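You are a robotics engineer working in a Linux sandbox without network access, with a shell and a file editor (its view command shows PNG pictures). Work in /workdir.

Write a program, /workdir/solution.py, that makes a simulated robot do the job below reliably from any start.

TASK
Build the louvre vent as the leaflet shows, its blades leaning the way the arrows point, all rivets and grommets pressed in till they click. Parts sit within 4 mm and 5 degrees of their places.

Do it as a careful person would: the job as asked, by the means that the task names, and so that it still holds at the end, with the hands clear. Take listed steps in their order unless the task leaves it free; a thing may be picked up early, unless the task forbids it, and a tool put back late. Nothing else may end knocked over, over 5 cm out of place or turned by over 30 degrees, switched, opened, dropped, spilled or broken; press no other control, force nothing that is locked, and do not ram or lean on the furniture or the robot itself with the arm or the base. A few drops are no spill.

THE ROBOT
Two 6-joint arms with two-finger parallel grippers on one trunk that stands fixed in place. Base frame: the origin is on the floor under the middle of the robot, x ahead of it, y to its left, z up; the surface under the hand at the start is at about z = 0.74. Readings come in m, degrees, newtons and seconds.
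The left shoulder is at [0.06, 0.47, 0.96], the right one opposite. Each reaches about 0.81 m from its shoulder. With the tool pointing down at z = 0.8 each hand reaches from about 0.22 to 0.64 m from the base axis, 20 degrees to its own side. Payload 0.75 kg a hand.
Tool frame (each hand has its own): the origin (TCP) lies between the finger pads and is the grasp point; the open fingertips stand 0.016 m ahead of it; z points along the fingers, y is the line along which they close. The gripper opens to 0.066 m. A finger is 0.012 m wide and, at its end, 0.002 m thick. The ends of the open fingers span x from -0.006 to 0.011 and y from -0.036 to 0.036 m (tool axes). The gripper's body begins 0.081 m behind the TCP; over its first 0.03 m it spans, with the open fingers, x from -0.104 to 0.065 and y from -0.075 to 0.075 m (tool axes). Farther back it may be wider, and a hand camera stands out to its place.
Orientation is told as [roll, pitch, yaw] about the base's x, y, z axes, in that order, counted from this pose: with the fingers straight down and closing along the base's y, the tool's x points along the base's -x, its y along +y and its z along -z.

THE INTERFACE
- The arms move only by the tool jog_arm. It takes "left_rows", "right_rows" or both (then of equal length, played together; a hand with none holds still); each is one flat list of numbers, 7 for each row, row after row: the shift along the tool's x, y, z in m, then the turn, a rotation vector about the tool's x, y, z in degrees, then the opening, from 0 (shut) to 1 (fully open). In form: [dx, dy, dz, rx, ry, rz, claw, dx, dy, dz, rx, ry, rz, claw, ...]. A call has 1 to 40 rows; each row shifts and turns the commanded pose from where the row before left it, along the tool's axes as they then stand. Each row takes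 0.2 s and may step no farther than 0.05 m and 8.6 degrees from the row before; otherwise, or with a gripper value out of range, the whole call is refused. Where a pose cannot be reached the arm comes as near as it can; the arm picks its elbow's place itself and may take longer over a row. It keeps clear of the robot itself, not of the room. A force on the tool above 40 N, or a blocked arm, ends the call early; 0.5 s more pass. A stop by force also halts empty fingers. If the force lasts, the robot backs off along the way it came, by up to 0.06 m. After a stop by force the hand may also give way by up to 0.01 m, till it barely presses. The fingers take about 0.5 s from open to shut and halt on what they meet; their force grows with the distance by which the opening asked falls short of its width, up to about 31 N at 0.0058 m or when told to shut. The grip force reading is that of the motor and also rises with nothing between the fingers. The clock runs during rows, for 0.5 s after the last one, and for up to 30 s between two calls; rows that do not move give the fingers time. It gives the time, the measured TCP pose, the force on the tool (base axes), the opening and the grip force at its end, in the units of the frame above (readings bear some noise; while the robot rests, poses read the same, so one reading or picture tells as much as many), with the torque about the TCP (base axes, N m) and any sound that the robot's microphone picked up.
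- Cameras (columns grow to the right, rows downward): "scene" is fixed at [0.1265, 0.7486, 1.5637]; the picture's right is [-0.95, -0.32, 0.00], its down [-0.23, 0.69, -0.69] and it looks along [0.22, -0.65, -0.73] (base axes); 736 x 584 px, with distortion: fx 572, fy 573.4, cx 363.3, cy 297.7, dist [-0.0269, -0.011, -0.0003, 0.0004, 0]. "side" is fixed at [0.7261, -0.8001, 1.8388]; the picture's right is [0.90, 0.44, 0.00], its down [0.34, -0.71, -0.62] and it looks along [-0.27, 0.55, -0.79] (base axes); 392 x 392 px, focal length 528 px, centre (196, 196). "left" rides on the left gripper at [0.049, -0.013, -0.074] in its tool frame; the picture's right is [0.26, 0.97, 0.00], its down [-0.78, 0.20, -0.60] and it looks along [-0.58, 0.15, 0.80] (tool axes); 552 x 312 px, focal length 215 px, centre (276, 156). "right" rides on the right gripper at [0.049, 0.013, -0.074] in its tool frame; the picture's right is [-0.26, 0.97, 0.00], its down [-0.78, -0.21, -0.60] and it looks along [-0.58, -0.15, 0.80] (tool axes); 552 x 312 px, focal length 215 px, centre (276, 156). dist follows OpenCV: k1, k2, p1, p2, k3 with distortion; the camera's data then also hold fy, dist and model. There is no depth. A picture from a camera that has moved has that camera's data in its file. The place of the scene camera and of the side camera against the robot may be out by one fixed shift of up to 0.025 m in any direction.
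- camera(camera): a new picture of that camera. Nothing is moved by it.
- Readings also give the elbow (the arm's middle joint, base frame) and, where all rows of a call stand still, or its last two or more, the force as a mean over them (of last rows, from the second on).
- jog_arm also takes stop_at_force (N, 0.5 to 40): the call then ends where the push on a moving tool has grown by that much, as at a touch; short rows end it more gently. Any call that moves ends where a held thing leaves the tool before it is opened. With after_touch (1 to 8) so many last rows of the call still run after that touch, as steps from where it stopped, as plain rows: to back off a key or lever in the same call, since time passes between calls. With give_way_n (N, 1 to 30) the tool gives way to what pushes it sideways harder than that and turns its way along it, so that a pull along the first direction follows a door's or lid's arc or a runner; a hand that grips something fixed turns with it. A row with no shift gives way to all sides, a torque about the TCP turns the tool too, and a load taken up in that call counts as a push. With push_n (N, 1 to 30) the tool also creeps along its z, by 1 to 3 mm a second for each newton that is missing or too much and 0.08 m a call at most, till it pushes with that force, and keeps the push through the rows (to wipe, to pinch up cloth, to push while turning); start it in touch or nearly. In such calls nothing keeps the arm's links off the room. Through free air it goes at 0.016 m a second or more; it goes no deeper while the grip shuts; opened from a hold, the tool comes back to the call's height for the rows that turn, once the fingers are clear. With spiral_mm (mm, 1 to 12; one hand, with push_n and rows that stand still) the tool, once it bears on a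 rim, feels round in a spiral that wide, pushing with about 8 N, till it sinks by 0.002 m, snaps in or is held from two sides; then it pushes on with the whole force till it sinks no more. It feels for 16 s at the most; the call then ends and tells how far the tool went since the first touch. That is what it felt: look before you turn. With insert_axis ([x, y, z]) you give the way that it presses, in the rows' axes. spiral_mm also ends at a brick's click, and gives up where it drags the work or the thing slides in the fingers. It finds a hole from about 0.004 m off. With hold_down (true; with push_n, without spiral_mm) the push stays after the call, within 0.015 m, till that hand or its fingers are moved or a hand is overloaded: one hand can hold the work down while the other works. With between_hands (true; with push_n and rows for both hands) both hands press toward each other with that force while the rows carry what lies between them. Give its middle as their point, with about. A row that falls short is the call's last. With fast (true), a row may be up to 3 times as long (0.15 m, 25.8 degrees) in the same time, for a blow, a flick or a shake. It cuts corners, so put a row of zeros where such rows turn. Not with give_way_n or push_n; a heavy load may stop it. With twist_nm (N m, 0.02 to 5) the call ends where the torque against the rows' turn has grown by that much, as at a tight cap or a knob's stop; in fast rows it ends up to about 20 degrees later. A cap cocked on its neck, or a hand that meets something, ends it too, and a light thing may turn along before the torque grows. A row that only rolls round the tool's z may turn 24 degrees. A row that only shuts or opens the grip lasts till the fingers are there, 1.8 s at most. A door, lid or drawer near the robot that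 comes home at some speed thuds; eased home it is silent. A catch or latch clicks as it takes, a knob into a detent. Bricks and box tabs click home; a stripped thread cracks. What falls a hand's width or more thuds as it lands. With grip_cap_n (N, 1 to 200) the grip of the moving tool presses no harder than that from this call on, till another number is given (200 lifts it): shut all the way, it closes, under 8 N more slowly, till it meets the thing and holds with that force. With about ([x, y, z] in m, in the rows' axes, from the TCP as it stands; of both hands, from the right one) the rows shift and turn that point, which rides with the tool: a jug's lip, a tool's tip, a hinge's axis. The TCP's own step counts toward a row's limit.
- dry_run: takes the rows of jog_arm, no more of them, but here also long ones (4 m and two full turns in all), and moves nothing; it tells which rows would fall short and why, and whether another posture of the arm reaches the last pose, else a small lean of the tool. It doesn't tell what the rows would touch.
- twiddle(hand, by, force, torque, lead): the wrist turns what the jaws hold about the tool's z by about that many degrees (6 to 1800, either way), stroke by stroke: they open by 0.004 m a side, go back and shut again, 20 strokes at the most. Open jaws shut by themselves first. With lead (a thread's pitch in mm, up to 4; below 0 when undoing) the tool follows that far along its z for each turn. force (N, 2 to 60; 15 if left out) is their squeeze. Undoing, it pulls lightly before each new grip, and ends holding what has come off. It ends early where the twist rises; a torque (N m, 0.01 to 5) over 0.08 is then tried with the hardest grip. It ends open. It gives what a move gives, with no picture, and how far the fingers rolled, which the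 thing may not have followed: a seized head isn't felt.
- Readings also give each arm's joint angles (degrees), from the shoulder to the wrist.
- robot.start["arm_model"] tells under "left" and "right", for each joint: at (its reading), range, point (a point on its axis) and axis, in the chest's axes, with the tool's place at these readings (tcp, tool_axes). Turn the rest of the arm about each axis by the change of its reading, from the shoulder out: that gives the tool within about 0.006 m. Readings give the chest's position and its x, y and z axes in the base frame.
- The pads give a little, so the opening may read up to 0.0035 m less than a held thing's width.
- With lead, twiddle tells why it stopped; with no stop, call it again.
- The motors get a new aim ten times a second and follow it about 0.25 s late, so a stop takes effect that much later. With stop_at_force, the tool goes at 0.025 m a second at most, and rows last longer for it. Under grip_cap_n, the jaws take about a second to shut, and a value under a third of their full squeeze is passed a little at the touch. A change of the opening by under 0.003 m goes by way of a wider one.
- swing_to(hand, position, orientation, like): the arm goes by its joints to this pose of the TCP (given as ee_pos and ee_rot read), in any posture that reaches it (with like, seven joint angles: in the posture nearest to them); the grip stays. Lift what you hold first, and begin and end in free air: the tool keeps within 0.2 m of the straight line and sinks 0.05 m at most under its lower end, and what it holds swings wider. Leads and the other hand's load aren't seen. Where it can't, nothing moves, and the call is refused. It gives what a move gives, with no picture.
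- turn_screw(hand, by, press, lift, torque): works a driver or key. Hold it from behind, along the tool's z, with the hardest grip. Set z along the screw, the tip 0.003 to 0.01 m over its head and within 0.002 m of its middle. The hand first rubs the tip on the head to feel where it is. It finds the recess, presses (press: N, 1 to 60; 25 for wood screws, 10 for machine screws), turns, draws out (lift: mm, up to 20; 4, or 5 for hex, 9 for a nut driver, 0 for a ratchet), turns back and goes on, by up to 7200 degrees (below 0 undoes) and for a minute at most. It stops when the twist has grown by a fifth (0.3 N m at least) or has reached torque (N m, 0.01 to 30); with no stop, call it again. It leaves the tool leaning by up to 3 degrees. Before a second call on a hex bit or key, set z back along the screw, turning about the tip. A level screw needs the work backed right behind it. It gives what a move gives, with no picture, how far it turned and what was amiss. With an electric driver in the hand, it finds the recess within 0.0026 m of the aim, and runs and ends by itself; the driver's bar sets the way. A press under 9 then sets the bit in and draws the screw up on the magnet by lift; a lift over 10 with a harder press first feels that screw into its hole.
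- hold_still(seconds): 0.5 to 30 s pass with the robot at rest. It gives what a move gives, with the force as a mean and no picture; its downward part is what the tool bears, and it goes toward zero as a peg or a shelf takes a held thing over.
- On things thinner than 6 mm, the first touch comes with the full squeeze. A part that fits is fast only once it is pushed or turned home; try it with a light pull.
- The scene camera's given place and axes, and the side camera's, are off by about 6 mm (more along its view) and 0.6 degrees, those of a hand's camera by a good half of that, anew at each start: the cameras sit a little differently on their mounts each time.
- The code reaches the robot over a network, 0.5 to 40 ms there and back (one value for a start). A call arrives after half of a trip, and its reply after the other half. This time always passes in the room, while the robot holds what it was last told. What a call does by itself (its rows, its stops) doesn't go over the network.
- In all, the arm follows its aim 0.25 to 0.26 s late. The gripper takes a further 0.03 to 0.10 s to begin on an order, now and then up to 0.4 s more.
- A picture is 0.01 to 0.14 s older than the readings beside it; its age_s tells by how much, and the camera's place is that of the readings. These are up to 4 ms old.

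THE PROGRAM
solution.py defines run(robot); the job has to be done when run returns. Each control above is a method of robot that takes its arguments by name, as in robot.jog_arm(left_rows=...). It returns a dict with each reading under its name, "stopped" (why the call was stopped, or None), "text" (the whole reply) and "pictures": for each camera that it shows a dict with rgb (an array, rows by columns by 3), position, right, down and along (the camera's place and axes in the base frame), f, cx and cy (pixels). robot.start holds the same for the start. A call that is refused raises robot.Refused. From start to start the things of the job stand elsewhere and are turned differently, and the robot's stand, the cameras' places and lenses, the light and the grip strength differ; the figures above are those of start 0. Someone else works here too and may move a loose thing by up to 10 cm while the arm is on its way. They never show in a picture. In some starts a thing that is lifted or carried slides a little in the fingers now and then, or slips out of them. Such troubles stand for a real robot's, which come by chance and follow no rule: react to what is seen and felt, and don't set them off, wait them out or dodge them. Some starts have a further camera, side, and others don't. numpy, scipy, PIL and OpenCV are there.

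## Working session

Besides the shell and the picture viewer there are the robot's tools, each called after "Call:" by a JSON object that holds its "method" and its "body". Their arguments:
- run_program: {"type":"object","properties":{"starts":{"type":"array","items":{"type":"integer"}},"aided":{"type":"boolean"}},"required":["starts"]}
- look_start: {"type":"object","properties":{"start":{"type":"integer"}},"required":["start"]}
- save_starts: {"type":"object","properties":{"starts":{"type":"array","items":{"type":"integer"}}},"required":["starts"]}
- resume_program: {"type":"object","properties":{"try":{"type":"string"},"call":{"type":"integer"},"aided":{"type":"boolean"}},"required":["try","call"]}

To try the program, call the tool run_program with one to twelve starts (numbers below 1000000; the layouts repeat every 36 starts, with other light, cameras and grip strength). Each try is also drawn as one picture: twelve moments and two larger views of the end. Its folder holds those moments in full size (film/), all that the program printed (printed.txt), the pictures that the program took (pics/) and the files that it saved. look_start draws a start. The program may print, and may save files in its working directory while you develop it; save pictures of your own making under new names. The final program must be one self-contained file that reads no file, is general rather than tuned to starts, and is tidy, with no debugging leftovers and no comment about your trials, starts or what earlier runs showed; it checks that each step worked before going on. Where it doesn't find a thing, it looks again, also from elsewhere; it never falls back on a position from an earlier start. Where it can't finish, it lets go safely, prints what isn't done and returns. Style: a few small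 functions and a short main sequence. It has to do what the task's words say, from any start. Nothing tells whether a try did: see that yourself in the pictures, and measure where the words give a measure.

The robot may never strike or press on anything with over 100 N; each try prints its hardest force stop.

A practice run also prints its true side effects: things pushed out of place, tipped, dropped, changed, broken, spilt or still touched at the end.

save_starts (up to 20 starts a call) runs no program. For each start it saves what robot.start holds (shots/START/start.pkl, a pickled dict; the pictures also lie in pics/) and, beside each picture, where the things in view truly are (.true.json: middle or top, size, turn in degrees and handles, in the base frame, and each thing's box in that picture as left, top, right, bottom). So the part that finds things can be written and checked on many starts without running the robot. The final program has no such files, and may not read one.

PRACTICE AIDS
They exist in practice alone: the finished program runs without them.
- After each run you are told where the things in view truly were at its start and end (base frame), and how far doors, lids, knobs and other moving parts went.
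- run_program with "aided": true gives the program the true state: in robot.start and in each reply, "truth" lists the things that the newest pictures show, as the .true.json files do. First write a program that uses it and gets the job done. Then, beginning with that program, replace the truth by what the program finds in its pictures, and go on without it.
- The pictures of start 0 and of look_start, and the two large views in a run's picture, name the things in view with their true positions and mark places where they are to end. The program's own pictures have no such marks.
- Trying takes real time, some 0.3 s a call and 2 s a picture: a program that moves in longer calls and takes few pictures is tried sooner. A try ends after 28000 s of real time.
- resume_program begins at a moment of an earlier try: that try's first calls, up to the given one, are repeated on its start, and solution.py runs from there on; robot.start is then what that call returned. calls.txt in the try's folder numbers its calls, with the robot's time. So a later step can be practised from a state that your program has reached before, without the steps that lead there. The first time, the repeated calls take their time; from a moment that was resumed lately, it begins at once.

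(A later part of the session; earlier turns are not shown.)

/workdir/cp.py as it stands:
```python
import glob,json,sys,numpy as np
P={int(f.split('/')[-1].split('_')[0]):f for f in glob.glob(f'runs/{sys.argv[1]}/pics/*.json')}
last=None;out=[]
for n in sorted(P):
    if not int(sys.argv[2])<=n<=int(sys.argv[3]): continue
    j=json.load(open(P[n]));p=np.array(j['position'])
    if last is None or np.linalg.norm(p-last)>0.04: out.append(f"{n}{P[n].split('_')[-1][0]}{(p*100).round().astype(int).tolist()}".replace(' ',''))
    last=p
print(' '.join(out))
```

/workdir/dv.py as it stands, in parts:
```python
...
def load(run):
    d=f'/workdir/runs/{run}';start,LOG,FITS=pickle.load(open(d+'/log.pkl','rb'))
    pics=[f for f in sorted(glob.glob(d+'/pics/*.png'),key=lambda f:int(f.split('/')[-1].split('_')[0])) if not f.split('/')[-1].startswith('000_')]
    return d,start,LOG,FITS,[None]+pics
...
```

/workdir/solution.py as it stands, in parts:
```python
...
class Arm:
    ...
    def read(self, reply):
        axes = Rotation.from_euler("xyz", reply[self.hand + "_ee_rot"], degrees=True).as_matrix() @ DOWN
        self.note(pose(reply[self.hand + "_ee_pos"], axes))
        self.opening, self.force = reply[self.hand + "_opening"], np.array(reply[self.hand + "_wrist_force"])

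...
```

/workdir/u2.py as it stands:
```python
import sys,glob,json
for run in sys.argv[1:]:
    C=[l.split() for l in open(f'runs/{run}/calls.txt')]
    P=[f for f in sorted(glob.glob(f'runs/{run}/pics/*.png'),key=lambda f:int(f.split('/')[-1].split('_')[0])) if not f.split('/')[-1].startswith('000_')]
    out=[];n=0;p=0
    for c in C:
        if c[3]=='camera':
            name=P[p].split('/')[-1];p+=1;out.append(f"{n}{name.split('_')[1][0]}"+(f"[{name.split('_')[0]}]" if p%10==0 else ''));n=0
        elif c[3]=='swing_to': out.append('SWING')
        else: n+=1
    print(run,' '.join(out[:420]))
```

Call:
{"method": "run_program", "body": {"starts": [229,230,231,232,233,234,235,236,237,238,239,240]}}

```text
start 229: the program ran to its end; ended at 1408 s after 956 calls; force stops 0; side effects: none; picture: runs/025_start229/film.png
truly, at the start (base frame, m): insect screen middle [0.567, -0.315, 0.761], turned -90.0 degrees; slotted blade comb middle [0.37, -0.03, 0.775], turned 0.0 degrees; slotted blade comb middle [0.315, -0.03, 0.775], turned 0.0 degrees; louvre blade middle [0.305, -0.315, 0.775], turned -90.0 degrees; louvre blade middle [0.336, -0.315, 0.775], turned -90.0 degrees; louvre blade middle [0.367, -0.315, 0.775], turned -90.0 degrees; louvre blade middle [0.398, -0.315, 0.775], turned -90.0 degrees; louvre blade middle [0.429, -0.315, 0.775], turned -90.0 degrees; louvre blade middle [0.46, -0.315, 0.775], turned -90.0 degrees; face frame middle [0.551, 0.304, 0.769], turned -90.0 degrees; push rivet middle [0.498, 0.181, 0.763], turned 93.0 degrees; rubber grommet middle [0.32, 0.325, 0.768], turned -90.0 degrees; push rivet middle [0.443, 0.133, 0.763], turned 94.0 degrees; rubber grommet middle [0.32, 0.27, 0.768], turned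 -90.0 degrees; push rivet middle [0.354, 0.435, 0.747], turned 2.0 degrees; rubber grommet middle [0.32, 0.215, 0.768], turned -90.0 degrees
truly, at the end (base frame, m): insect screen middle [0.524, -0.029, 0.771], turned -91.0 degrees; slotted blade comb middle [0.523, -0.116, 0.789], turned -91.0 degrees; slotted blade comb middle [0.525, 0.056, 0.789], turned -91.0 degrees; louvre blade middle [0.533, -0.031, 0.804], turned -91.0 degrees; louvre blade middle [0.557, -0.029, 0.804], turned -91.0 degrees; louvre blade middle [0.581, -0.03, 0.804], turned -91.0 degrees; louvre blade middle [0.461, -0.029, 0.804], turned -91.0 degrees; louvre blade middle [0.485, -0.03, 0.804], turned -91.0 degrees; louvre blade middle [0.509, -0.03, 0.804], turned -91.0 degrees; face frame middle [0.523, -0.03, 0.823], turned -91.0 degrees; push rivet middle [0.617, -0.093, 0.816], turned 33.0 degrees; rubber grommet middle [0.47, 0.093, 0.764], turned -76.0 degrees; push rivet middle [0.619, 0.031, 0.816], turned 50.0 degrees; rubber grommet middle [0.58, 0.092, 0.764], turned -46.0 degrees; push rivet middle [0.431, 0.034, 0.816], turned -74.0 degrees; rubber grommet middle [0.467, -0.151, 0.764], turned -93.0 degrees

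start 230: the program ran to its end; ended at 1392 s after 977 calls; force stops 0; side effects: none; picture: runs/025_start230/film.png
truly, at the start (base frame, m): insect screen middle [0.567, -0.315, 0.761], turned -90.0 degrees; slotted blade comb middle [0.37, -0.03, 0.775], turned 0.0 degrees; slotted blade comb middle [0.315, -0.03, 0.775], turned 0.0 degrees; louvre blade middle [0.305, -0.315, 0.775], turned -90.0 degrees; louvre blade middle [0.336, -0.315, 0.775], turned -90.0 degrees; louvre blade middle [0.367, -0.315, 0.775], turned -90.0 degrees; louvre blade middle [0.398, -0.315, 0.775], turned -90.0 degrees; louvre blade middle [0.429, -0.315, 0.775], turned -90.0 degrees; louvre blade middle [0.46, -0.315, 0.775], turned -90.0 degrees; face frame middle [0.513, 0.343, 0.77], turned -4.0 degrees; push rivet middle [0.274, 0.283, 0.751], turned -179.0 degrees; rubber grommet middle [0.32, 0.325, 0.768], turned -90.0 degrees; push rivet middle [0.381, 0.415, 0.751], turned -21.0 degrees; rubber grommet middle [0.32, 0.27, 0.768], turned -90.0 degrees; push rivet middle [0.505, 0.158, 0.763], turned 162.0 degrees; rubber grommet middle [0.32, 0.215, 0.768], turned -90.0 degrees
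truly, at the end (base frame, m): insect screen middle [0.522, -0.027, 0.771], turned -89.0 degrees; slotted blade comb middle [0.525, -0.112, 0.789], turned -89.0 degrees; slotted blade comb middle [0.521, 0.059, 0.789], turned -89.0 degrees; louvre blade middle [0.532, -0.026, 0.804], turned -89.0 degrees; louvre blade middle [0.556, -0.025, 0.804], turned -89.0 degrees; louvre blade middle [0.58, -0.025, 0.804], turned -89.0 degrees; louvre blade middle [0.46, -0.027, 0.804], turned -89.0 degrees; louvre blade middle [0.484, -0.028, 0.804], turned -89.0 degrees; louvre blade middle [0.508, -0.026, 0.804], turned -89.0 degrees; face frame middle [0.522, -0.027, 0.823], turned -89.0 degrees; push rivet middle [0.428, 0.033, 0.816], turned 66.0 degrees; rubber grommet middle [0.466, 0.094, 0.764], turned -74.0 degrees; push rivet middle [0.43, -0.091, 0.816], turned 12.0 degrees; rubber grommet middle [0.576, 0.096, 0.764], turned -43.0 degrees; push rivet middle [0.616, 0.037, 0.816], turned -150.0 degrees; rubber grommet middle [0.471, -0.15, 0.764], turned -104.0 degrees

start 231: the program ran to its end; ended at 1333 s after 877 calls; force stops 0; side effects: none; picture: runs/025_start231/film.png
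truly, at the start (base frame, m): insect screen middle [0.567, -0.315, 0.761], turned -90.0 degrees; slotted blade comb middle [0.37, -0.03, 0.775], turned 0.0 degrees; slotted blade comb middle [0.315, -0.03, 0.775], turned 0.0 degrees; louvre blade middle [0.305, -0.315, 0.775], turned -90.0 degrees; louvre blade middle [0.336, -0.315, 0.775], turned -90.0 degrees; louvre blade middle [0.367, -0.315, 0.775], turned -90.0 degrees; louvre blade middle [0.398, -0.315, 0.775], turned -90.0 degrees; louvre blade middle [0.429, -0.315, 0.775], turned -90.0 degrees; louvre blade middle [0.46, -0.315, 0.775], turned -90.0 degrees; face frame middle [0.535, 0.255, 0.77], turned -90.0 degrees; push rivet middle [0.363, 0.115, 0.763], turned -44.0 degrees; rubber grommet middle [0.32, 0.325, 0.768], turned -90.0 degrees; push rivet middle [0.425, 0.398, 0.751], turned 91.0 degrees; rubber grommet middle [0.32, 0.27, 0.768], turned -90.0 degrees; push rivet middle [0.325, 0.117, 0.763], turned -31.0 degrees; rubber grommet middle [0.32, 0.215, 0.768], turned -90.0 degrees
truly, at the end (base frame, m): insect screen middle [0.524, -0.032, 0.771], turned -89.0 degrees; slotted blade comb middle [0.525, -0.119, 0.789], turned -89.0 degrees; slotted blade comb middle [0.522, 0.053, 0.789], turned -89.0 degrees; louvre blade middle [0.532, -0.034, 0.804], turned -89.0 degrees; louvre blade middle [0.556, -0.032, 0.804], turned -89.0 degrees; louvre blade middle [0.58, -0.033, 0.804], turned -89.0 degrees; louvre blade middle [0.46, -0.035, 0.804], turned -89.0 degrees; louvre blade middle [0.484, -0.035, 0.804], turned -89.0 degrees; louvre blade middle [0.508, -0.035, 0.804], turned -89.0 degrees; face frame middle [0.523, -0.032, 0.823], turned -89.0 degrees; push rivet middle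 [0.429, 0.027, 0.816], turned -23.0 degrees; rubber grommet middle [0.467, 0.088, 0.764], turned -61.0 degrees; push rivet middle [0.431, -0.097, 0.816], turned 0.0 degrees; rubber grommet middle [0.577, 0.09, 0.764], turned -55.0 degrees; push rivet middle [0.617, 0.03, 0.816], turned -73.0 degrees; rubber grommet middle [0.471, -0.156, 0.764], turned -59.0 degrees

start 232: the program ran to its end; ended at 1339 s after 902 calls; force stops 0; side effects: none; picture: runs/025_start232/film.png
truly, at the start (base frame, m): insect screen middle [0.617, -0.315, 0.761], turned -90.0 degrees; slotted blade comb middle [0.42, -0.03, 0.775], turned 0.0 degrees; slotted blade comb middle [0.365, -0.03, 0.775], turned 0.0 degrees; louvre blade middle [0.355, -0.315, 0.775], turned -90.0 degrees; louvre blade middle [0.386, -0.315, 0.775], turned -90.0 degrees; louvre blade middle [0.417, -0.315, 0.775], turned -90.0 degrees; louvre blade middle [0.448, -0.315, 0.775], turned -90.0 degrees; louvre blade middle [0.479, -0.315, 0.775], turned -90.0 degrees; louvre blade middle [0.51, -0.315, 0.775], turned -90.0 degrees; face frame middle [0.585, 0.255, 0.77], turned -90.0 degrees; push rivet middle [0.366, 0.125, 0.763], turned 44.0 degrees; rubber grommet middle [0.37, 0.325, 0.768], turned -90.0 degrees; push rivet middle [0.496, 0.381, 0.751], turned 63.0 degrees; rubber grommet middle [0.37, 0.27, 0.768], turned -90.0 degrees; push rivet middle [0.447, 0.101, 0.763], turned -99.0 degrees; rubber grommet middle [0.37, 0.215, 0.768], turned -90.0 degrees
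truly, at the end (base frame, m): insect screen middle [0.575, -0.027, 0.771], turned -90.0 degrees; slotted blade comb middle [0.576, -0.112, 0.789], turned -90.0 degrees; slotted blade comb middle [0.575, 0.061, 0.789], turned -90.0 degrees; louvre blade middle [0.584, -0.026, 0.804], turned -90.0 degrees; louvre blade middle [0.608, -0.026, 0.804], turned -90.0 degrees; louvre blade middle [0.632, -0.027, 0.804], turned -90.0 degrees; louvre blade middle [0.512, -0.026, 0.804], turned -90.0 degrees; louvre blade middle [0.536, -0.027, 0.804], turned -90.0 degrees; louvre blade middle [0.56, -0.027, 0.804], turned -90.0 degrees; face frame middle [0.575, -0.025, 0.823], turned -90.0 degrees; push rivet middle [0.671, -0.087, 0.816], turned 15.0 degrees; rubber grommet middle [0.521, 0.096, 0.764], turned -60.0 degrees; push rivet middle [0.67, 0.037, 0.816], turned 92.0 degrees; rubber grommet middle [0.631, 0.097, 0.764], turned -44.0 degrees; push rivet middle [0.482, 0.036, 0.816], turned -151.0 degrees; rubber grommet middle [0.522, -0.148, 0.764], turned -61.0 degrees

start 233: the program ran to its end; ended at 1443 s after 985 calls; force stops 0; side effects: none; picture: runs/025_start233/film.png
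truly, at the start (base frame, m): insect screen middle [0.617, -0.265, 0.761], turned -90.0 degrees; slotted blade comb middle [0.42, 0.02, 0.775], turned 0.0 degrees; slotted blade comb middle [0.365, 0.02, 0.775], turned 0.0 degrees; louvre blade middle [0.355, -0.265, 0.775], turned -90.0 degrees; louvre blade middle [0.386, -0.265, 0.775], turned -90.0 degrees; louvre blade middle [0.417, -0.265, 0.775], turned -90.0 degrees; louvre blade middle [0.448, -0.265, 0.775], turned -90.0 degrees; louvre blade middle [0.479, -0.265, 0.775], turned -90.0 degrees; louvre blade middle [0.51, -0.265, 0.775], turned -90.0 degrees; face frame middle [0.585, 0.305, 0.77], turned -90.0 degrees; push rivet middle [0.475, 0.432, 0.751], turned 129.0 degrees; rubber grommet middle [0.37, 0.375, 0.768], turned -90.0 degrees; push rivet middle [0.419, 0.416, 0.763], turned 155.0 degrees; rubber grommet middle [0.37, 0.32, 0.768], turned -90.0 degrees; push rivet middle [0.325, 0.26, 0.751], turned -89.0 degrees; rubber grommet middle [0.37, 0.265, 0.768], turned -90.0 degrees
truly, at the end (base frame, m): insect screen middle [0.572, 0.023, 0.771], turned -91.0 degrees; slotted blade comb middle [0.568, -0.065, 0.789], turned -91.0 degrees; slotted blade comb middle [0.572, 0.107, 0.789], turned -91.0 degrees; louvre blade middle [0.578, 0.02, 0.804], turned -91.0 degrees; louvre blade middle [0.602, 0.022, 0.804], turned -91.0 degrees; louvre blade middle [0.626, 0.019, 0.804], turned -91.0 degrees; louvre blade middle [0.506, 0.022, 0.804], turned -91.0 degrees; louvre blade middle [0.53, 0.021, 0.804], turned -91.0 degrees; louvre blade middle [0.554, 0.021, 0.804], turned -91.0 degrees; face frame middle [0.569, 0.022, 0.823], turned -91.0 degrees; push rivet middle [0.475,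 -0.039, 0.816], turned 115.0 degrees; rubber grommet middle [0.518, 0.145, 0.764], turned -51.0 degrees; push rivet middle [0.663, -0.043, 0.816], turned -164.0 degrees; rubber grommet middle [0.628, 0.142, 0.764], turned -66.0 degrees; push rivet middle [0.666, 0.081, 0.816], turned 1.0 degrees; push rivet middle [0.478, 0.085, 0.816], turned 129.0 degrees

start 234: the program ran to its end; ended at 1402 s after 964 calls; force stops 0; side effects: none; picture: runs/025_start234/film.png
truly, at the start (base frame, m): insect screen middle [0.567, -0.315, 0.761], turned -90.0 degrees; slotted blade comb middle [0.37, -0.03, 0.775], turned 0.0 degrees; slotted blade comb middle [0.315, -0.03, 0.775], turned 0.0 degrees; louvre blade middle [0.305, -0.315, 0.775], turned -90.0 degrees; louvre blade middle [0.336, -0.315, 0.775], turned -90.0 degrees; louvre blade middle [0.367, -0.315, 0.775], turned -90.0 degrees; louvre blade middle [0.398, -0.315, 0.775], turned -90.0 degrees; louvre blade middle [0.429, -0.315, 0.775], turned -90.0 degrees; louvre blade middle [0.46, -0.315, 0.775], turned -90.0 degrees; face frame middle [0.535, 0.255, 0.77], turned -90.0 degrees; push rivet middle [0.403, 0.352, 0.763], turned 150.0 degrees; rubber grommet middle [0.32, 0.325, 0.768], turned -90.0 degrees; push rivet middle [0.282, 0.094, 0.763], turned 26.0 degrees; rubber grommet middle [0.32, 0.27, 0.768], turned -90.0 degrees; push rivet middle [0.353, 0.367, 0.763], turned -163.0 degrees; rubber grommet middle [0.32, 0.215, 0.768], turned -90.0 degrees
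truly, at the end (base frame, m): insect screen middle [0.528, -0.026, 0.771], turned -90.0 degrees; slotted blade comb middle [0.527, -0.113, 0.789], turned -90.0 degrees; slotted blade comb middle [0.526, 0.059, 0.789], turned -90.0 degrees; louvre blade middle [0.535, -0.027, 0.804], turned -90.0 degrees; louvre blade middle [0.559, -0.027, 0.804], turned -90.0 degrees; louvre blade middle [0.583, -0.027, 0.804], turned -90.0 degrees; louvre blade middle [0.463, -0.029, 0.804], turned -90.0 degrees; louvre blade middle [0.487, -0.028, 0.804], turned -90.0 degrees; louvre blade middle [0.511, -0.029, 0.804], turned -90.0 degrees; face frame middle [0.526, -0.026, 0.823], turned -90.0 degrees; push rivet middle [0.621, 0.035, 0.816], turned 75.0 degrees; rubber grommet middle [0.471, 0.094, 0.764], turned -75.0 degrees; push rivet middle [0.433, -0.09, 0.816], turned -5.0 degrees; rubber grommet middle [0.581, 0.095, 0.764], turned -60.0 degrees; push rivet middle [0.621, -0.089, 0.816], turned 136.0 degrees; rubber grommet middle [0.473, -0.15, 0.764], turned -105.0 degrees
the right arm lost its hold; that was attempt 1

start 235: the program ran to its end; ended at 1492 s after 978 calls; force stops 0; side effects: none; picture: runs/025_start235/film.png
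truly, at the start (base frame, m): insect screen middle [0.617, -0.415, 0.761], turned -90.0 degrees; slotted blade comb middle [0.42, -0.13, 0.775], turned 0.0 degrees; slotted blade comb middle [0.365, -0.13, 0.775], turned 0.0 degrees; louvre blade middle [0.355, -0.415, 0.775], turned -90.0 degrees; louvre blade middle [0.386, -0.415, 0.775], turned -90.0 degrees; louvre blade middle [0.417, -0.415, 0.775], turned -90.0 degrees; louvre blade middle [0.448, -0.415, 0.775], turned -90.0 degrees; louvre blade middle [0.479, -0.415, 0.775], turned -90.0 degrees; louvre blade middle [0.51, -0.415, 0.775], turned -90.0 degrees; face frame middle [0.58, 0.252, 0.77], turned 112.0 degrees; push rivet middle [0.36, -0.008, 0.763], turned -56.0 degrees; rubber grommet middle [0.37, 0.225, 0.768], turned -90.0 degrees; push rivet middle [0.61, 0.079, 0.763], turned -91.0 degrees; rubber grommet middle [0.37, 0.17, 0.768], turned -90.0 degrees; push rivet middle [0.647, 0.085, 0.763], turned -145.0 degrees; rubber grommet middle [0.37, 0.115, 0.768], turned -90.0 degrees
truly, at the end (base frame, m): insect screen middle [0.572, -0.129, 0.771], turned -88.0 degrees; slotted blade comb middle [0.574, -0.215, 0.789], turned -88.0 degrees; slotted blade comb middle [0.568, -0.043, 0.789], turned -88.0 degrees; louvre blade middle [0.58, -0.13, 0.804], turned 92.0 degrees; louvre blade middle [0.604, -0.127, 0.804], turned -88.0 degrees; louvre blade middle [0.628, -0.126, 0.804], turned -88.0 degrees; louvre blade middle [0.508, -0.13, 0.804], turned -88.0 degrees; louvre blade middle [0.532, -0.129, 0.804], turned -88.0 degrees; louvre blade middle [0.556, -0.13, 0.804], turned -88.0 degrees; face frame middle [0.571, -0.13, 0.823], turned -88.0 degrees; push rivet middle [0.664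, -0.064, 0.816], turned -48.0 degrees; rubber grommet middle [0.513, -0.009, 0.764], turned -120.0 degrees; push rivet middle [0.48, -0.194, 0.816], turned -104.0 degrees; rubber grommet middle [0.623, -0.005, 0.764], turned -30.0 degrees; push rivet middle [0.668, -0.188, 0.816], turned -120.0 degrees; rubber grommet middle [0.521, -0.252, 0.764], turned -87.0 degrees

start 236: the program ran to its end; ended at 1321 s after 881 calls; force stops 0; side effects: none; picture: runs/025_start236/film.png
truly, at the start (base frame, m): insect screen middle [0.567, -0.315, 0.761], turned -90.0 degrees; slotted blade comb middle [0.37, -0.03, 0.775], turned 0.0 degrees; slotted blade comb middle [0.315, -0.03, 0.775], turned 0.0 degrees; louvre blade middle [0.305, -0.315, 0.775], turned -90.0 degrees; louvre blade middle [0.336, -0.315, 0.775], turned -90.0 degrees; louvre blade middle [0.367, -0.315, 0.775], turned -90.0 degrees; louvre blade middle [0.398, -0.315, 0.775], turned -90.0 degrees; louvre blade middle [0.429, -0.315, 0.775], turned -90.0 degrees; louvre blade middle [0.46, -0.315, 0.775], turned -90.0 degrees; face frame middle [0.528, 0.296, 0.77], turned 71.0 degrees; push rivet middle [0.282, 0.389, 0.751], turned 102.0 degrees; rubber grommet middle [0.32, 0.325, 0.768], turned -90.0 degrees; push rivet middle [0.281, 0.271, 0.763], turned 29.0 degrees; rubber grommet middle [0.32, 0.27, 0.768], turned -90.0 degrees; push rivet middle [0.518, 0.13, 0.763], turned 110.0 degrees; rubber grommet middle [0.32, 0.215, 0.768], turned -90.0 degrees
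truly, at the end (base frame, m): insect screen middle [0.528, -0.024, 0.771], turned -89.0 degrees; slotted blade comb middle [0.528, -0.111, 0.789], turned -89.0 degrees; slotted blade comb middle [0.525, 0.061, 0.789], turned -89.0 degrees; louvre blade middle [0.535, -0.025, 0.804], turned -89.0 degrees; louvre blade middle [0.559, -0.026, 0.804], turned -89.0 degrees; louvre blade middle [0.583, -0.024, 0.804], turned -89.0 degrees; louvre blade middle [0.463, -0.027, 0.804], turned -89.0 degrees; louvre blade middle [0.487, -0.027, 0.804], turned -89.0 degrees; louvre blade middle [0.511, -0.027, 0.804], turned -89.0 degrees; face frame middle [0.527, -0.024, 0.823], turned -89.0 degrees; push rivet middle [0.62, 0.038, 0.816], turned 109.0 degrees; rubber grommet middle [0.47, 0.096, 0.764], turned -74.0 degrees; push rivet middle [0.622, -0.086, 0.816], turned 60.0 degrees; rubber grommet middle [0.58, 0.097, 0.764], turned -59.0 degrees; push rivet middle [0.434, -0.089, 0.816], turned 49.0 degrees; rubber grommet middle [0.474, -0.148, 0.764], turned -108.0 degrees

start 237: the program ran to its end; ended at 1384 s after 913 calls; force stops 0; side effects: none; picture: runs/025_start237/film.png
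truly, at the start (base frame, m): insect screen middle [0.567, -0.315, 0.761], turned -90.0 degrees; slotted blade comb middle [0.37, -0.03, 0.775], turned 0.0 degrees; slotted blade comb middle [0.315, -0.03, 0.775], turned 0.0 degrees; louvre blade middle [0.305, -0.315, 0.775], turned -90.0 degrees; louvre blade middle [0.336, -0.315, 0.775], turned -90.0 degrees; louvre blade middle [0.367, -0.315, 0.775], turned -90.0 degrees; louvre blade middle [0.398, -0.315, 0.775], turned -90.0 degrees; louvre blade middle [0.429, -0.315, 0.775], turned -90.0 degrees; louvre blade middle [0.46, -0.315, 0.775], turned -90.0 degrees; face frame middle [0.535, 0.255, 0.77], turned -90.0 degrees; push rivet middle [0.269, 0.321, 0.751], turned 38.0 degrees; rubber grommet middle [0.32, 0.325, 0.768], turned -90.0 degrees; push rivet middle [0.404, 0.316, 0.763], turned -77.0 degrees; rubber grommet middle [0.32, 0.27, 0.768], turned -90.0 degrees; push rivet middle [0.449, 0.377, 0.751], turned 97.0 degrees; rubber grommet middle [0.32, 0.215, 0.768], turned -90.0 degrees
truly, at the end (base frame, m): insect screen middle [0.523, -0.03, 0.771], turned -92.0 degrees; slotted blade comb middle [0.522, -0.114, 0.789], turned -92.0 degrees; slotted blade comb middle [0.528, 0.057, 0.789], turned -92.0 degrees; louvre blade middle [0.534, -0.031, 0.804], turned -92.0 degrees; louvre blade middle [0.558, -0.029, 0.804], turned -92.0 degrees; louvre blade middle [0.582, -0.03, 0.804], turned -92.0 degrees; louvre blade middle [0.462, -0.028, 0.804], turned -92.0 degrees; louvre blade middle [0.486, -0.027, 0.804], turned -92.0 degrees; louvre blade middle [0.51, -0.028, 0.804], turned -92.0 degrees; face frame middle [0.524, -0.029, 0.823], turned -92.0 degrees; push rivet middle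 [0.429, -0.088, 0.816], turned 120.0 degrees; rubber grommet middle [0.473, 0.095, 0.764], turned -76.0 degrees; push rivet middle [0.432, 0.036, 0.816], turned -64.0 degrees; rubber grommet middle [0.583, 0.091, 0.764], turned -78.0 degrees; push rivet middle [0.62, 0.03, 0.816], turned 115.0 degrees; rubber grommet middle [0.466, -0.149, 0.764], turned -93.0 degrees
the left arm lost its hold; that was attempt 1

start 238: the program ran to its end; ended at 1422 s after 962 calls; force stops 0; side effects: none; picture: runs/025_start238/film.png
truly, at the start (base frame, m): insect screen middle [0.562, -0.196, 0.761], turned -85.0 degrees; slotted blade comb middle [0.37, 0.07, 0.775], turned 0.0 degrees; slotted blade comb middle [0.315, 0.07, 0.775], turned 0.0 degrees; louvre blade middle [0.305, -0.215, 0.775], turned -90.0 degrees; louvre blade middle [0.336, -0.215, 0.775], turned -90.0 degrees; louvre blade middle [0.367, -0.215, 0.775], turned -90.0 degrees; louvre blade middle [0.398, -0.215, 0.775], turned -90.0 degrees; louvre blade middle [0.429, -0.215, 0.775], turned -90.0 degrees; louvre blade middle [0.46, -0.215, 0.775], turned -90.0 degrees; face frame middle [0.533, 0.439, 0.77], turned 29.0 degrees; push rivet middle [0.288, 0.476, 0.751], turned -90.0 degrees; rubber grommet middle [0.32, 0.425, 0.768], turned -90.0 degrees; push rivet middle [0.461, 0.236, 0.763], turned 102.0 degrees; rubber grommet middle [0.32, 0.37, 0.768], turned -90.0 degrees; push rivet middle [0.57, 0.266, 0.763], turned -172.0 degrees; rubber grommet middle [0.32, 0.315, 0.768], turned -90.0 degrees
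truly, at the end (base frame, m): insect screen middle [0.519, 0.08, 0.771], turned -90.0 degrees; slotted blade comb middle [0.519, -0.007, 0.789], turned -90.0 degrees; slotted blade comb middle [0.52, 0.165, 0.789], turned -90.0 degrees; louvre blade middle [0.529, 0.079, 0.804], turned -90.0 degrees; louvre blade middle [0.553, 0.078, 0.804], turned -90.0 degrees; louvre blade middle [0.577, 0.078, 0.804], turned -90.0 degrees; louvre blade middle [0.457, 0.079, 0.804], turned -90.0 degrees; louvre blade middle [0.481, 0.079, 0.804], turned -90.0 degrees; louvre blade middle [0.505, 0.079, 0.804], turned -90.0 degrees; face frame middle [0.52, 0.08, 0.823], turned -90.0 degrees; push rivet middle [0.426, 0.018, 0.816], turned -73.0 degrees; rubber grommet middle [0.466, 0.202, 0.764], turned -47.0 degrees; push rivet middle [0.614, 0.017, 0.816], turned 144.0 degrees; rubber grommet middle [0.576, 0.201, 0.764], turned -60.0 degrees; push rivet middle [0.615, 0.141, 0.816], turned 82.0 degrees; rubber grommet middle [0.465, -0.042, 0.764], turned -46.0 degrees
the right arm lost its hold; that was attempt 1

start 239: the program ran to its end; ended at 1323 s after 874 calls; force stops 0; side effects: none; picture: runs/025_start239/film.png
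truly, at the start (base frame, m): insect screen middle [0.617, -0.365, 0.761], turned -90.0 degrees; slotted blade comb middle [0.42, -0.08, 0.775], turned 0.0 degrees; slotted blade comb middle [0.365, -0.08, 0.775], turned 0.0 degrees; louvre blade middle [0.355, -0.365, 0.775], turned -90.0 degrees; louvre blade middle [0.386, -0.365, 0.775], turned -90.0 degrees; louvre blade middle [0.417, -0.365, 0.775], turned -90.0 degrees; louvre blade middle [0.448, -0.365, 0.775], turned -90.0 degrees; louvre blade middle [0.479, -0.365, 0.775], turned -90.0 degrees; louvre blade middle [0.51, -0.365, 0.775], turned -90.0 degrees; face frame middle [0.585, 0.205, 0.77], turned -90.0 degrees; push rivet middle [0.387, 0.038, 0.763], turned -103.0 degrees; rubber grommet middle [0.37, 0.275, 0.768], turned -90.0 degrees; push rivet middle [0.46, 0.356, 0.751], turned 85.0 degrees; rubber grommet middle [0.37, 0.22, 0.768], turned -90.0 degrees; push rivet middle [0.354, 0.326, 0.751], turned -103.0 degrees; rubber grommet middle [0.37, 0.165, 0.768], turned -90.0 degrees
truly, at the end (base frame, m): insect screen middle [0.57, -0.084, 0.771], turned -89.0 degrees; slotted blade comb middle [0.571, -0.169, 0.789], turned -89.0 degrees; slotted blade comb middle [0.569, 0.002, 0.789], turned -89.0 degrees; louvre blade middle [0.579, -0.084, 0.804], turned -89.0 degrees; louvre blade middle [0.603, -0.084, 0.804], turned -89.0 degrees; louvre blade middle [0.627, -0.084, 0.804], turned -89.0 degrees; louvre blade middle [0.507, -0.085, 0.804], turned -89.0 degrees; louvre blade middle [0.531, -0.084, 0.804], turned -89.0 degrees; louvre blade middle [0.555, -0.084, 0.804], turned -89.0 degrees; face frame middle [0.571, -0.082, 0.823], turned -89.0 degrees; push rivet middle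 [0.477, -0.022, 0.816], turned -75.0 degrees; rubber grommet middle [0.515, 0.039, 0.764], turned -74.0 degrees; push rivet middle [0.478, -0.146, 0.816], turned -15.0 degrees; rubber grommet middle [0.625, 0.04, 0.764], turned -44.0 degrees; push rivet middle [0.665, -0.02, 0.816], turned 136.0 degrees; push rivet middle [0.666, -0.144, 0.816], turned -29.0 degrees

start 240: the program ran to its end; ended at 1548 s after 1131 calls; force stops 0; side effects: none; picture: runs/025_start240/film.png
truly, at the start (base frame, m): insect screen middle [0.567, -0.215, 0.761], turned -90.0 degrees; slotted blade comb middle [0.37, 0.07, 0.775], turned 0.0 degrees; slotted blade comb middle [0.315, 0.07, 0.775], turned 0.0 degrees; louvre blade middle [0.305, -0.215, 0.775], turned -90.0 degrees; louvre blade middle [0.336, -0.215, 0.775], turned -90.0 degrees; louvre blade middle [0.367, -0.215, 0.775], turned -90.0 degrees; louvre blade middle [0.398, -0.215, 0.775], turned -90.0 degrees; louvre blade middle [0.429, -0.215, 0.775], turned -90.0 degrees; louvre blade middle [0.46, -0.215, 0.775], turned -90.0 degrees; face frame middle [0.535, 0.355, 0.77], turned -90.0 degrees; push rivet middle [0.459, 0.486, 0.751], turned 63.0 degrees; rubber grommet middle [0.32, 0.425, 0.768], turned -90.0 degrees; push rivet middle [0.346, 0.46, 0.763], turned -19.0 degrees; rubber grommet middle [0.32, 0.37, 0.768], turned -90.0 degrees; push rivet middle [0.281, 0.23, 0.763], turned 26.0 degrees; rubber grommet middle [0.32, 0.315, 0.768], turned -90.0 degrees
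truly, at the end (base frame, m): insect screen middle [0.529, 0.073, 0.771], turned -88.0 degrees; slotted blade comb middle [0.531, -0.014, 0.789], turned -89.0 degrees; slotted blade comb middle [0.527, 0.158, 0.789], turned -89.0 degrees; louvre blade middle [0.538, 0.071, 0.804], turned -89.0 degrees; louvre blade middle [0.562, 0.073, 0.804], turned -89.0 degrees; louvre blade middle [0.586, 0.072, 0.804], turned -89.0 degrees; louvre blade middle [0.466, 0.07, 0.804], turned -89.0 degrees; louvre blade middle [0.49, 0.071, 0.804], turned -89.0 degrees; louvre blade middle [0.514, 0.071, 0.804], turned -89.0 degrees; face frame middle [0.529, 0.071, 0.823], turned -89.0 degrees; push rivet middle [0.436, 0.008, 0.816], turned 50.0 degrees; rubber grommet middle [0.471, 0.193, 0.764], turned -26.0 degrees; push rivet middle [0.624, 0.012, 0.816], turned 58.0 degrees; rubber grommet middle [0.581, 0.195, 0.764], turned -46.0 degrees; push rivet middle [0.621, 0.136, 0.816], turned 115.0 degrees; rubber grommet middle [0.476, -0.051, 0.764], turned -29.0 degrees
```

```bash
cd /workdir && export OMP_NUM_THREADS=1 && md5sum solution.py runs/025_start240/solution.py && python3 - <<'E'
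import cv2,glob,numpy as np
ims=[]
for s in range(229,241):
    f=sorted(glob.glob(f'runs/025_start{s}/film/*.png'))[-1];im=cv2.imread(f)
    im=cv2.resize(im,(500,int(500*im.shape[0]/im.shape[1])),interpolation=cv2.INTER_AREA)
    c=np.zeros((400,500,3),np.uint8);c[:min(400,im.shape[0])]=im[:400];c=(255*(c/255)**.75).astype(np.uint8)
    cv2.putText(c,str(s),(4,18),0,.7,(0,255,255),2);ims.append(c)
cv2.imwrite('tmp/b.png',np.vstack([np.hstack(ims[i:i+4]) for i in range(0,12,4)]))
E
for s in 234 237 238; do echo "== $s"; grep -n swing runs/025_start$s/calls.txt; done; for s in $(seq 229 240); do echo "$s: $(python3 cp.py 025_start$s 0 3000 | tr ' ' '\n' | tail -9 | tr '\n' ' ')"; done
```

```text
64a1fe9c21382e63d5dc81d4060d9628  solution.py
64a1fe9c21382e63d5dc81d4060d9628  runs/025_start240/solution.py
== 234
1:1 1.5 s swing_to
3:3 2.7 s swing_to
938:938 1351.8 s swing_to
== 237
1:1 1.1 s swing_to
3:3 2.1 s swing_to
734:734 1103.6 s swing_to
== 238
1:1 1.1 s swing_to
3:3 2.2 s swing_to
319:319 555.8 s swing_to
229: 870l[23,24,88] 881l[49,8,91] 914l[49,9,91] 916l[27,37,90] 926l[33,7,94] 979l[24,2,90] 996l[33,2,99] 1000r[28,-7,90] 1015r[33,-7,99] 
230: 893l[32,-4,93] 911l[30,36,88] 921l[49,7,91] 969l[26,30,90] 979l[33,8,94] 998r[24,-7,90] 1016r[32,-7,99] 1020l[27,1,90] 1038l[33,1,99] 
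231: 839l[32,-4,93] 854l[22,23,88] 862l[49,8,91] 874l[29,39,90] 882l[33,8,93] 900r[23,-8,90] 918r[30,-8,99] 921l[26,1,90] 936l[33,1,99] 
232: 844l[33,-3,92] 864l[31,37,88] 874l[49,8,91] 889l[27,29,91] 900l[33,8,94] 916r[24,-7,90] 936r[33,-7,100] 939l[28,1,90] 961l[39,1,99] 
233: 917l[33,0,94] 942l[29,40,89] 952l[50,12,93] 968l[28,43,90] 980l[33,12,94] 1001l[24,6,90] 1022l[35,6,99] 1025r[29,-1,90] 1044r[37,-1,99] 
234: 879l[34,-2,93] 907l[24,24,88] 916l[50,9,92] 941l[28,38,90] 949l[33,8,94] 980r[24,-7,90] 1000l[38,7,102] 1002l[28,2,91] 1022l[34,3,99] 
235: 924r[31,-23,92] 938r[25,8,87] 950r[51,-15,90] 967l[24,22,89] 974l[32,-2,92] 994r[23,-17,91] 1015r[33,-18,99] 1017r[29,-7,91] 1035r[38,-7,100] 
236: 831l[33,-2,92] 849l[23,27,88] 861l[50,9,91] 874l[28,38,90] 885l[32,8,93] 902r[23,-7,90] 920r[32,-7,99] 923l[29,2,90] 938l[35,3,99] 
237: 868l[32,-3,93] 886l[30,36,88] 893l[49,8,91] 908l[28,38,91] 915l[33,8,94] 934l[23,1,90] 950l[32,2,99] 953r[27,-6,90] 970r[33,-7,99] 
238: 905l[32,4,94] 921l[28,31,90] 930l[50,15,94] 948l[29,49,90] 960l[31,15,94] 980l[24,0,90] 999l[31,0,99] 1001l[27,11,90] 1021l[33,12,99] 
239: 819l[32,-6,90] 836l[25,17,86] 844l[49,5,90] 861l[29,34,90] 874l[34,4,94] 893r[23,-1,91] 914r[34,-1,99] 916r[30,-12,91] 932r[38,-12,100] 
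240: 1092l[32,43,90] 1102l[51,16,94] 1132l[50,16,94] 1134l[31,49,90] 1142l[32,16,93] 1160r[24,3,90] 1177r[32,2,98] 1180l[27,10,90] 1192l[33,10,99] 
```

View /workdir/tmp/b.png

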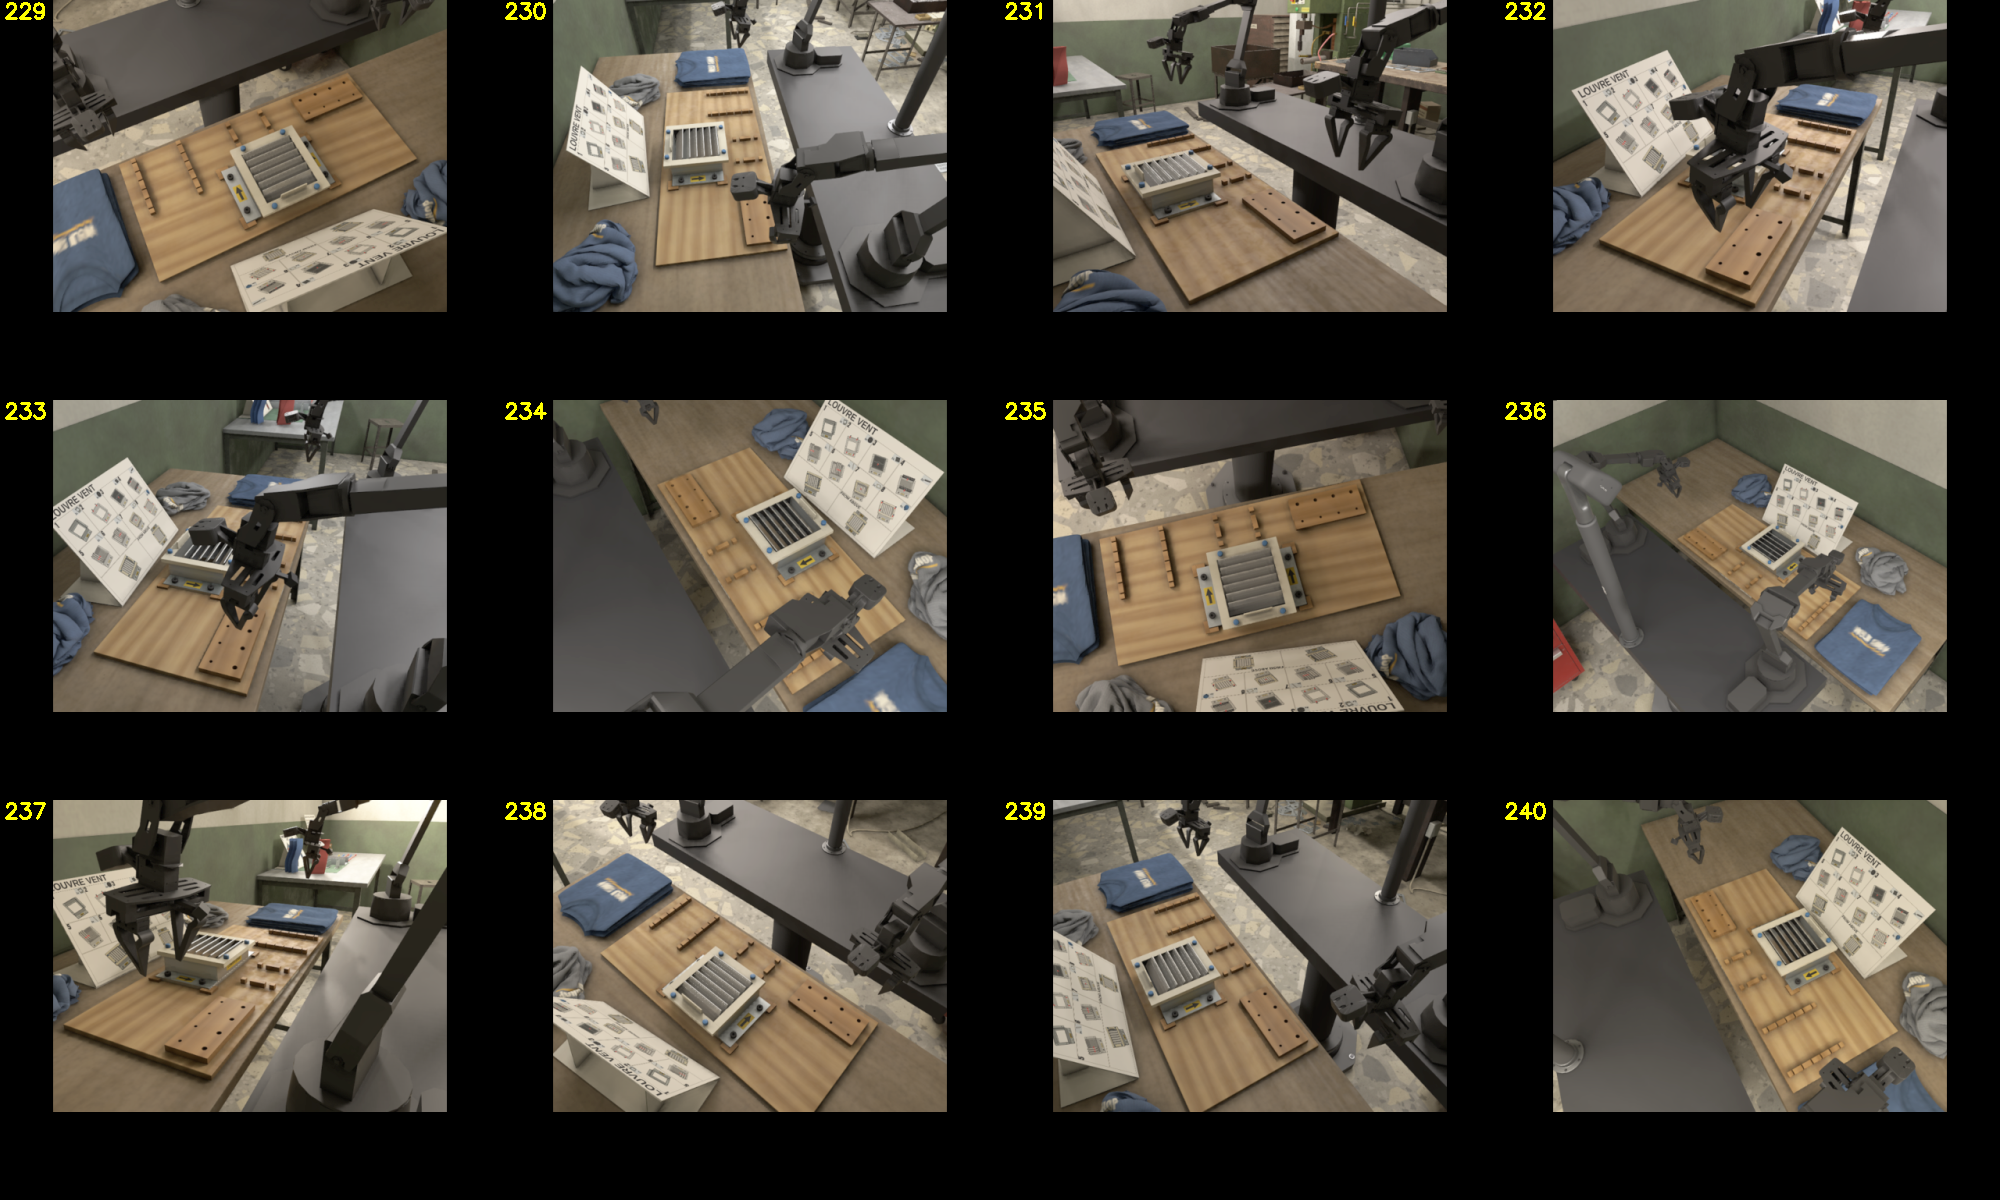

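```bash
cd /workdir && export OMP_NUM_THREADS=1 && cat > u7.py <<'E'
import cv2,glob,numpy as np,json,sys
exec(open('solution.py').read())
end={229:(.523,-.030,-91),230:(.522,-.027,-89),231:(.523,-.032,-89),232:(.575,-.025,-90),233:(.569,.022,-91),234:(.526,-.026,-90),235:(.571,-.13,-88),236:(.527,-.024,-89),237:(.524,-.029,-92),238:(.52,.08,-90),239:(.571,-.082,-89),240:(.529,.071,-89)}
rows=[]
for s,(x,y,yaw) in end.items():
    P=sorted([f for f in glob.glob(f'runs/025_start{s}/pics/*.png') if not f.split('/')[-1].startswith('000_')],key=lambda f:int(f.split('/')[-1].split('_')[0]))
    J=[json.load(open(f[:-3]+'json')) for f in P];pos=np.array([j['position'] for j in J]);hand=[f.split('_')[-1][0] for f in P]
    def show(i,w=330):
        im=cv2.imread(P[i]);im=cv2.resize(im,(w,int(w*312/552)),interpolation=cv2.INTER_AREA);im=(255*(im/255)**.7).astype(np.uint8);cv2.putText(im,f"{s} {P[i].split('/')[-1][:-4]}",(3,14),0,.5,(0,255,255));return im
    last=[i for i in range(len(P)) if pos[i,2]>.975][-2:]
    rows.append([P[i] for i in last]+[P[max(i for i in range(last[0]-5) if hand[i]==h and pos[i,2]>.99 and h*1)] for h in 'r'])
ims=[]
for r in rows:
    for f in r[:2]:
        im=cv2.imread(f)[0:210,90:470];im=(255*(im/255)**.7).astype(np.uint8);cv2.putText(im,f.split('start')[1].replace('/pics/',' ')[:-4],(3,14),0,.5,(0,255,255));ims.append(im)
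cv2.imwrite('tmp/b.png',np.vstack([np.hstack(ims[i:i+4]) for i in range(0,24,4)]))
E
python3 u7.py; python3 u2.py 025_start234 025_start237 025_start238 >/dev/null; python3 cp.py 025_start234 690 905; python3 cp.py 025_start237 735 800;  python3 cp.py 025_start238 290 370
```

```text
690l[51,20,101] 691r[45,-9,88] 693l[51,20,101] 694r[45,-9,88] 698l[51,20,101] 701r[26,-38,92] 712l[52,18,103] 713r[42,-9,92] 717l[52,18,103] 718r[41,-9,90] 724l[52,18,104] 725r[41,-9,89] 727l[52,18,104] 728r[41,-9,89] 730l[52,18,104] 731r[42,-10,89] 733l[52,18,104] 734r[42,-9,89] 736l[52,18,104] 737r[42,-9,89] 739l[52,18,104] 740r[42,-9,88] 742l[52,18,104] 743r[42,-9,88] 747l[52,18,104] 750r[23,-38,92] 761l[49,18,104] 762r[39,-9,92] 764l[49,18,104] 765r[39,-9,90] 768l[49,18,104] 769r[39,-9,89] 771l[49,18,104] 772r[39,-10,89] 774l[49,18,104] 775r[39,-10,89] 777l[49,18,104] 778r[39,-10,89] 780l[49,18,104] 781r[39,-9,89] 783l[49,18,104] 784r[40,-9,88] 786l[49,18,104] 787r[40,-9,88] 791l[49,18,104] 794l[45,23,102] 796l[41,33,90] 806r[45,-23,103] 807l[39,5,93] 810r[45,-23,103] 811l[39,5,92] 818r[45,-23,103] 819l[39,5,91] 821r[45,-23,103] 822l[39,5,90] 824r[45,-23,103] 825l[39,5,90] 827r[45,-23,103] 828l[39,6,90] 830r[45,-23,103] 831l[40,5,90] 833r[45,-23,103] 834l[40,5,90] 836r[45,-23,103] 837l[40,5,90] 841r[45,-23,103] 844r[26,7,87] 855r[50,-16,90] 872l[24,21,89] 879l[34,-2,93]
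737l[48,17,103] 738r[39,-9,92] 741l[48,17,103] 742r[39,-9,90] 746l[48,17,103] 747r[39,-9,90] 749l[48,17,103] 750r[39,-10,89] 752l[48,17,103] 753r[39,-10,89] 755l[48,17,103] 756r[39,-10,89] 758l[48,17,103] 759r[39,-9,89] 761l[48,17,103] 762r[40,-9,89] 764l[48,17,103] 765r[40,-9,88] 770l[48,17,103] 773l[44,23,101] 775l[40,32,89] 790l[34,6,102] 792l[43,21,111] 794l[47,23,95] 797l[41,32,90]
294r[39,-11,89] 298l[27,44,90] 307l[50,25,87] 323l[29,49,90] 331l[39,24,87] 346r[48,-19,101] 349r[44,-19,90] 365l[39,10,104] 368r[39,-16,110] 370r[43,-18,89]
```

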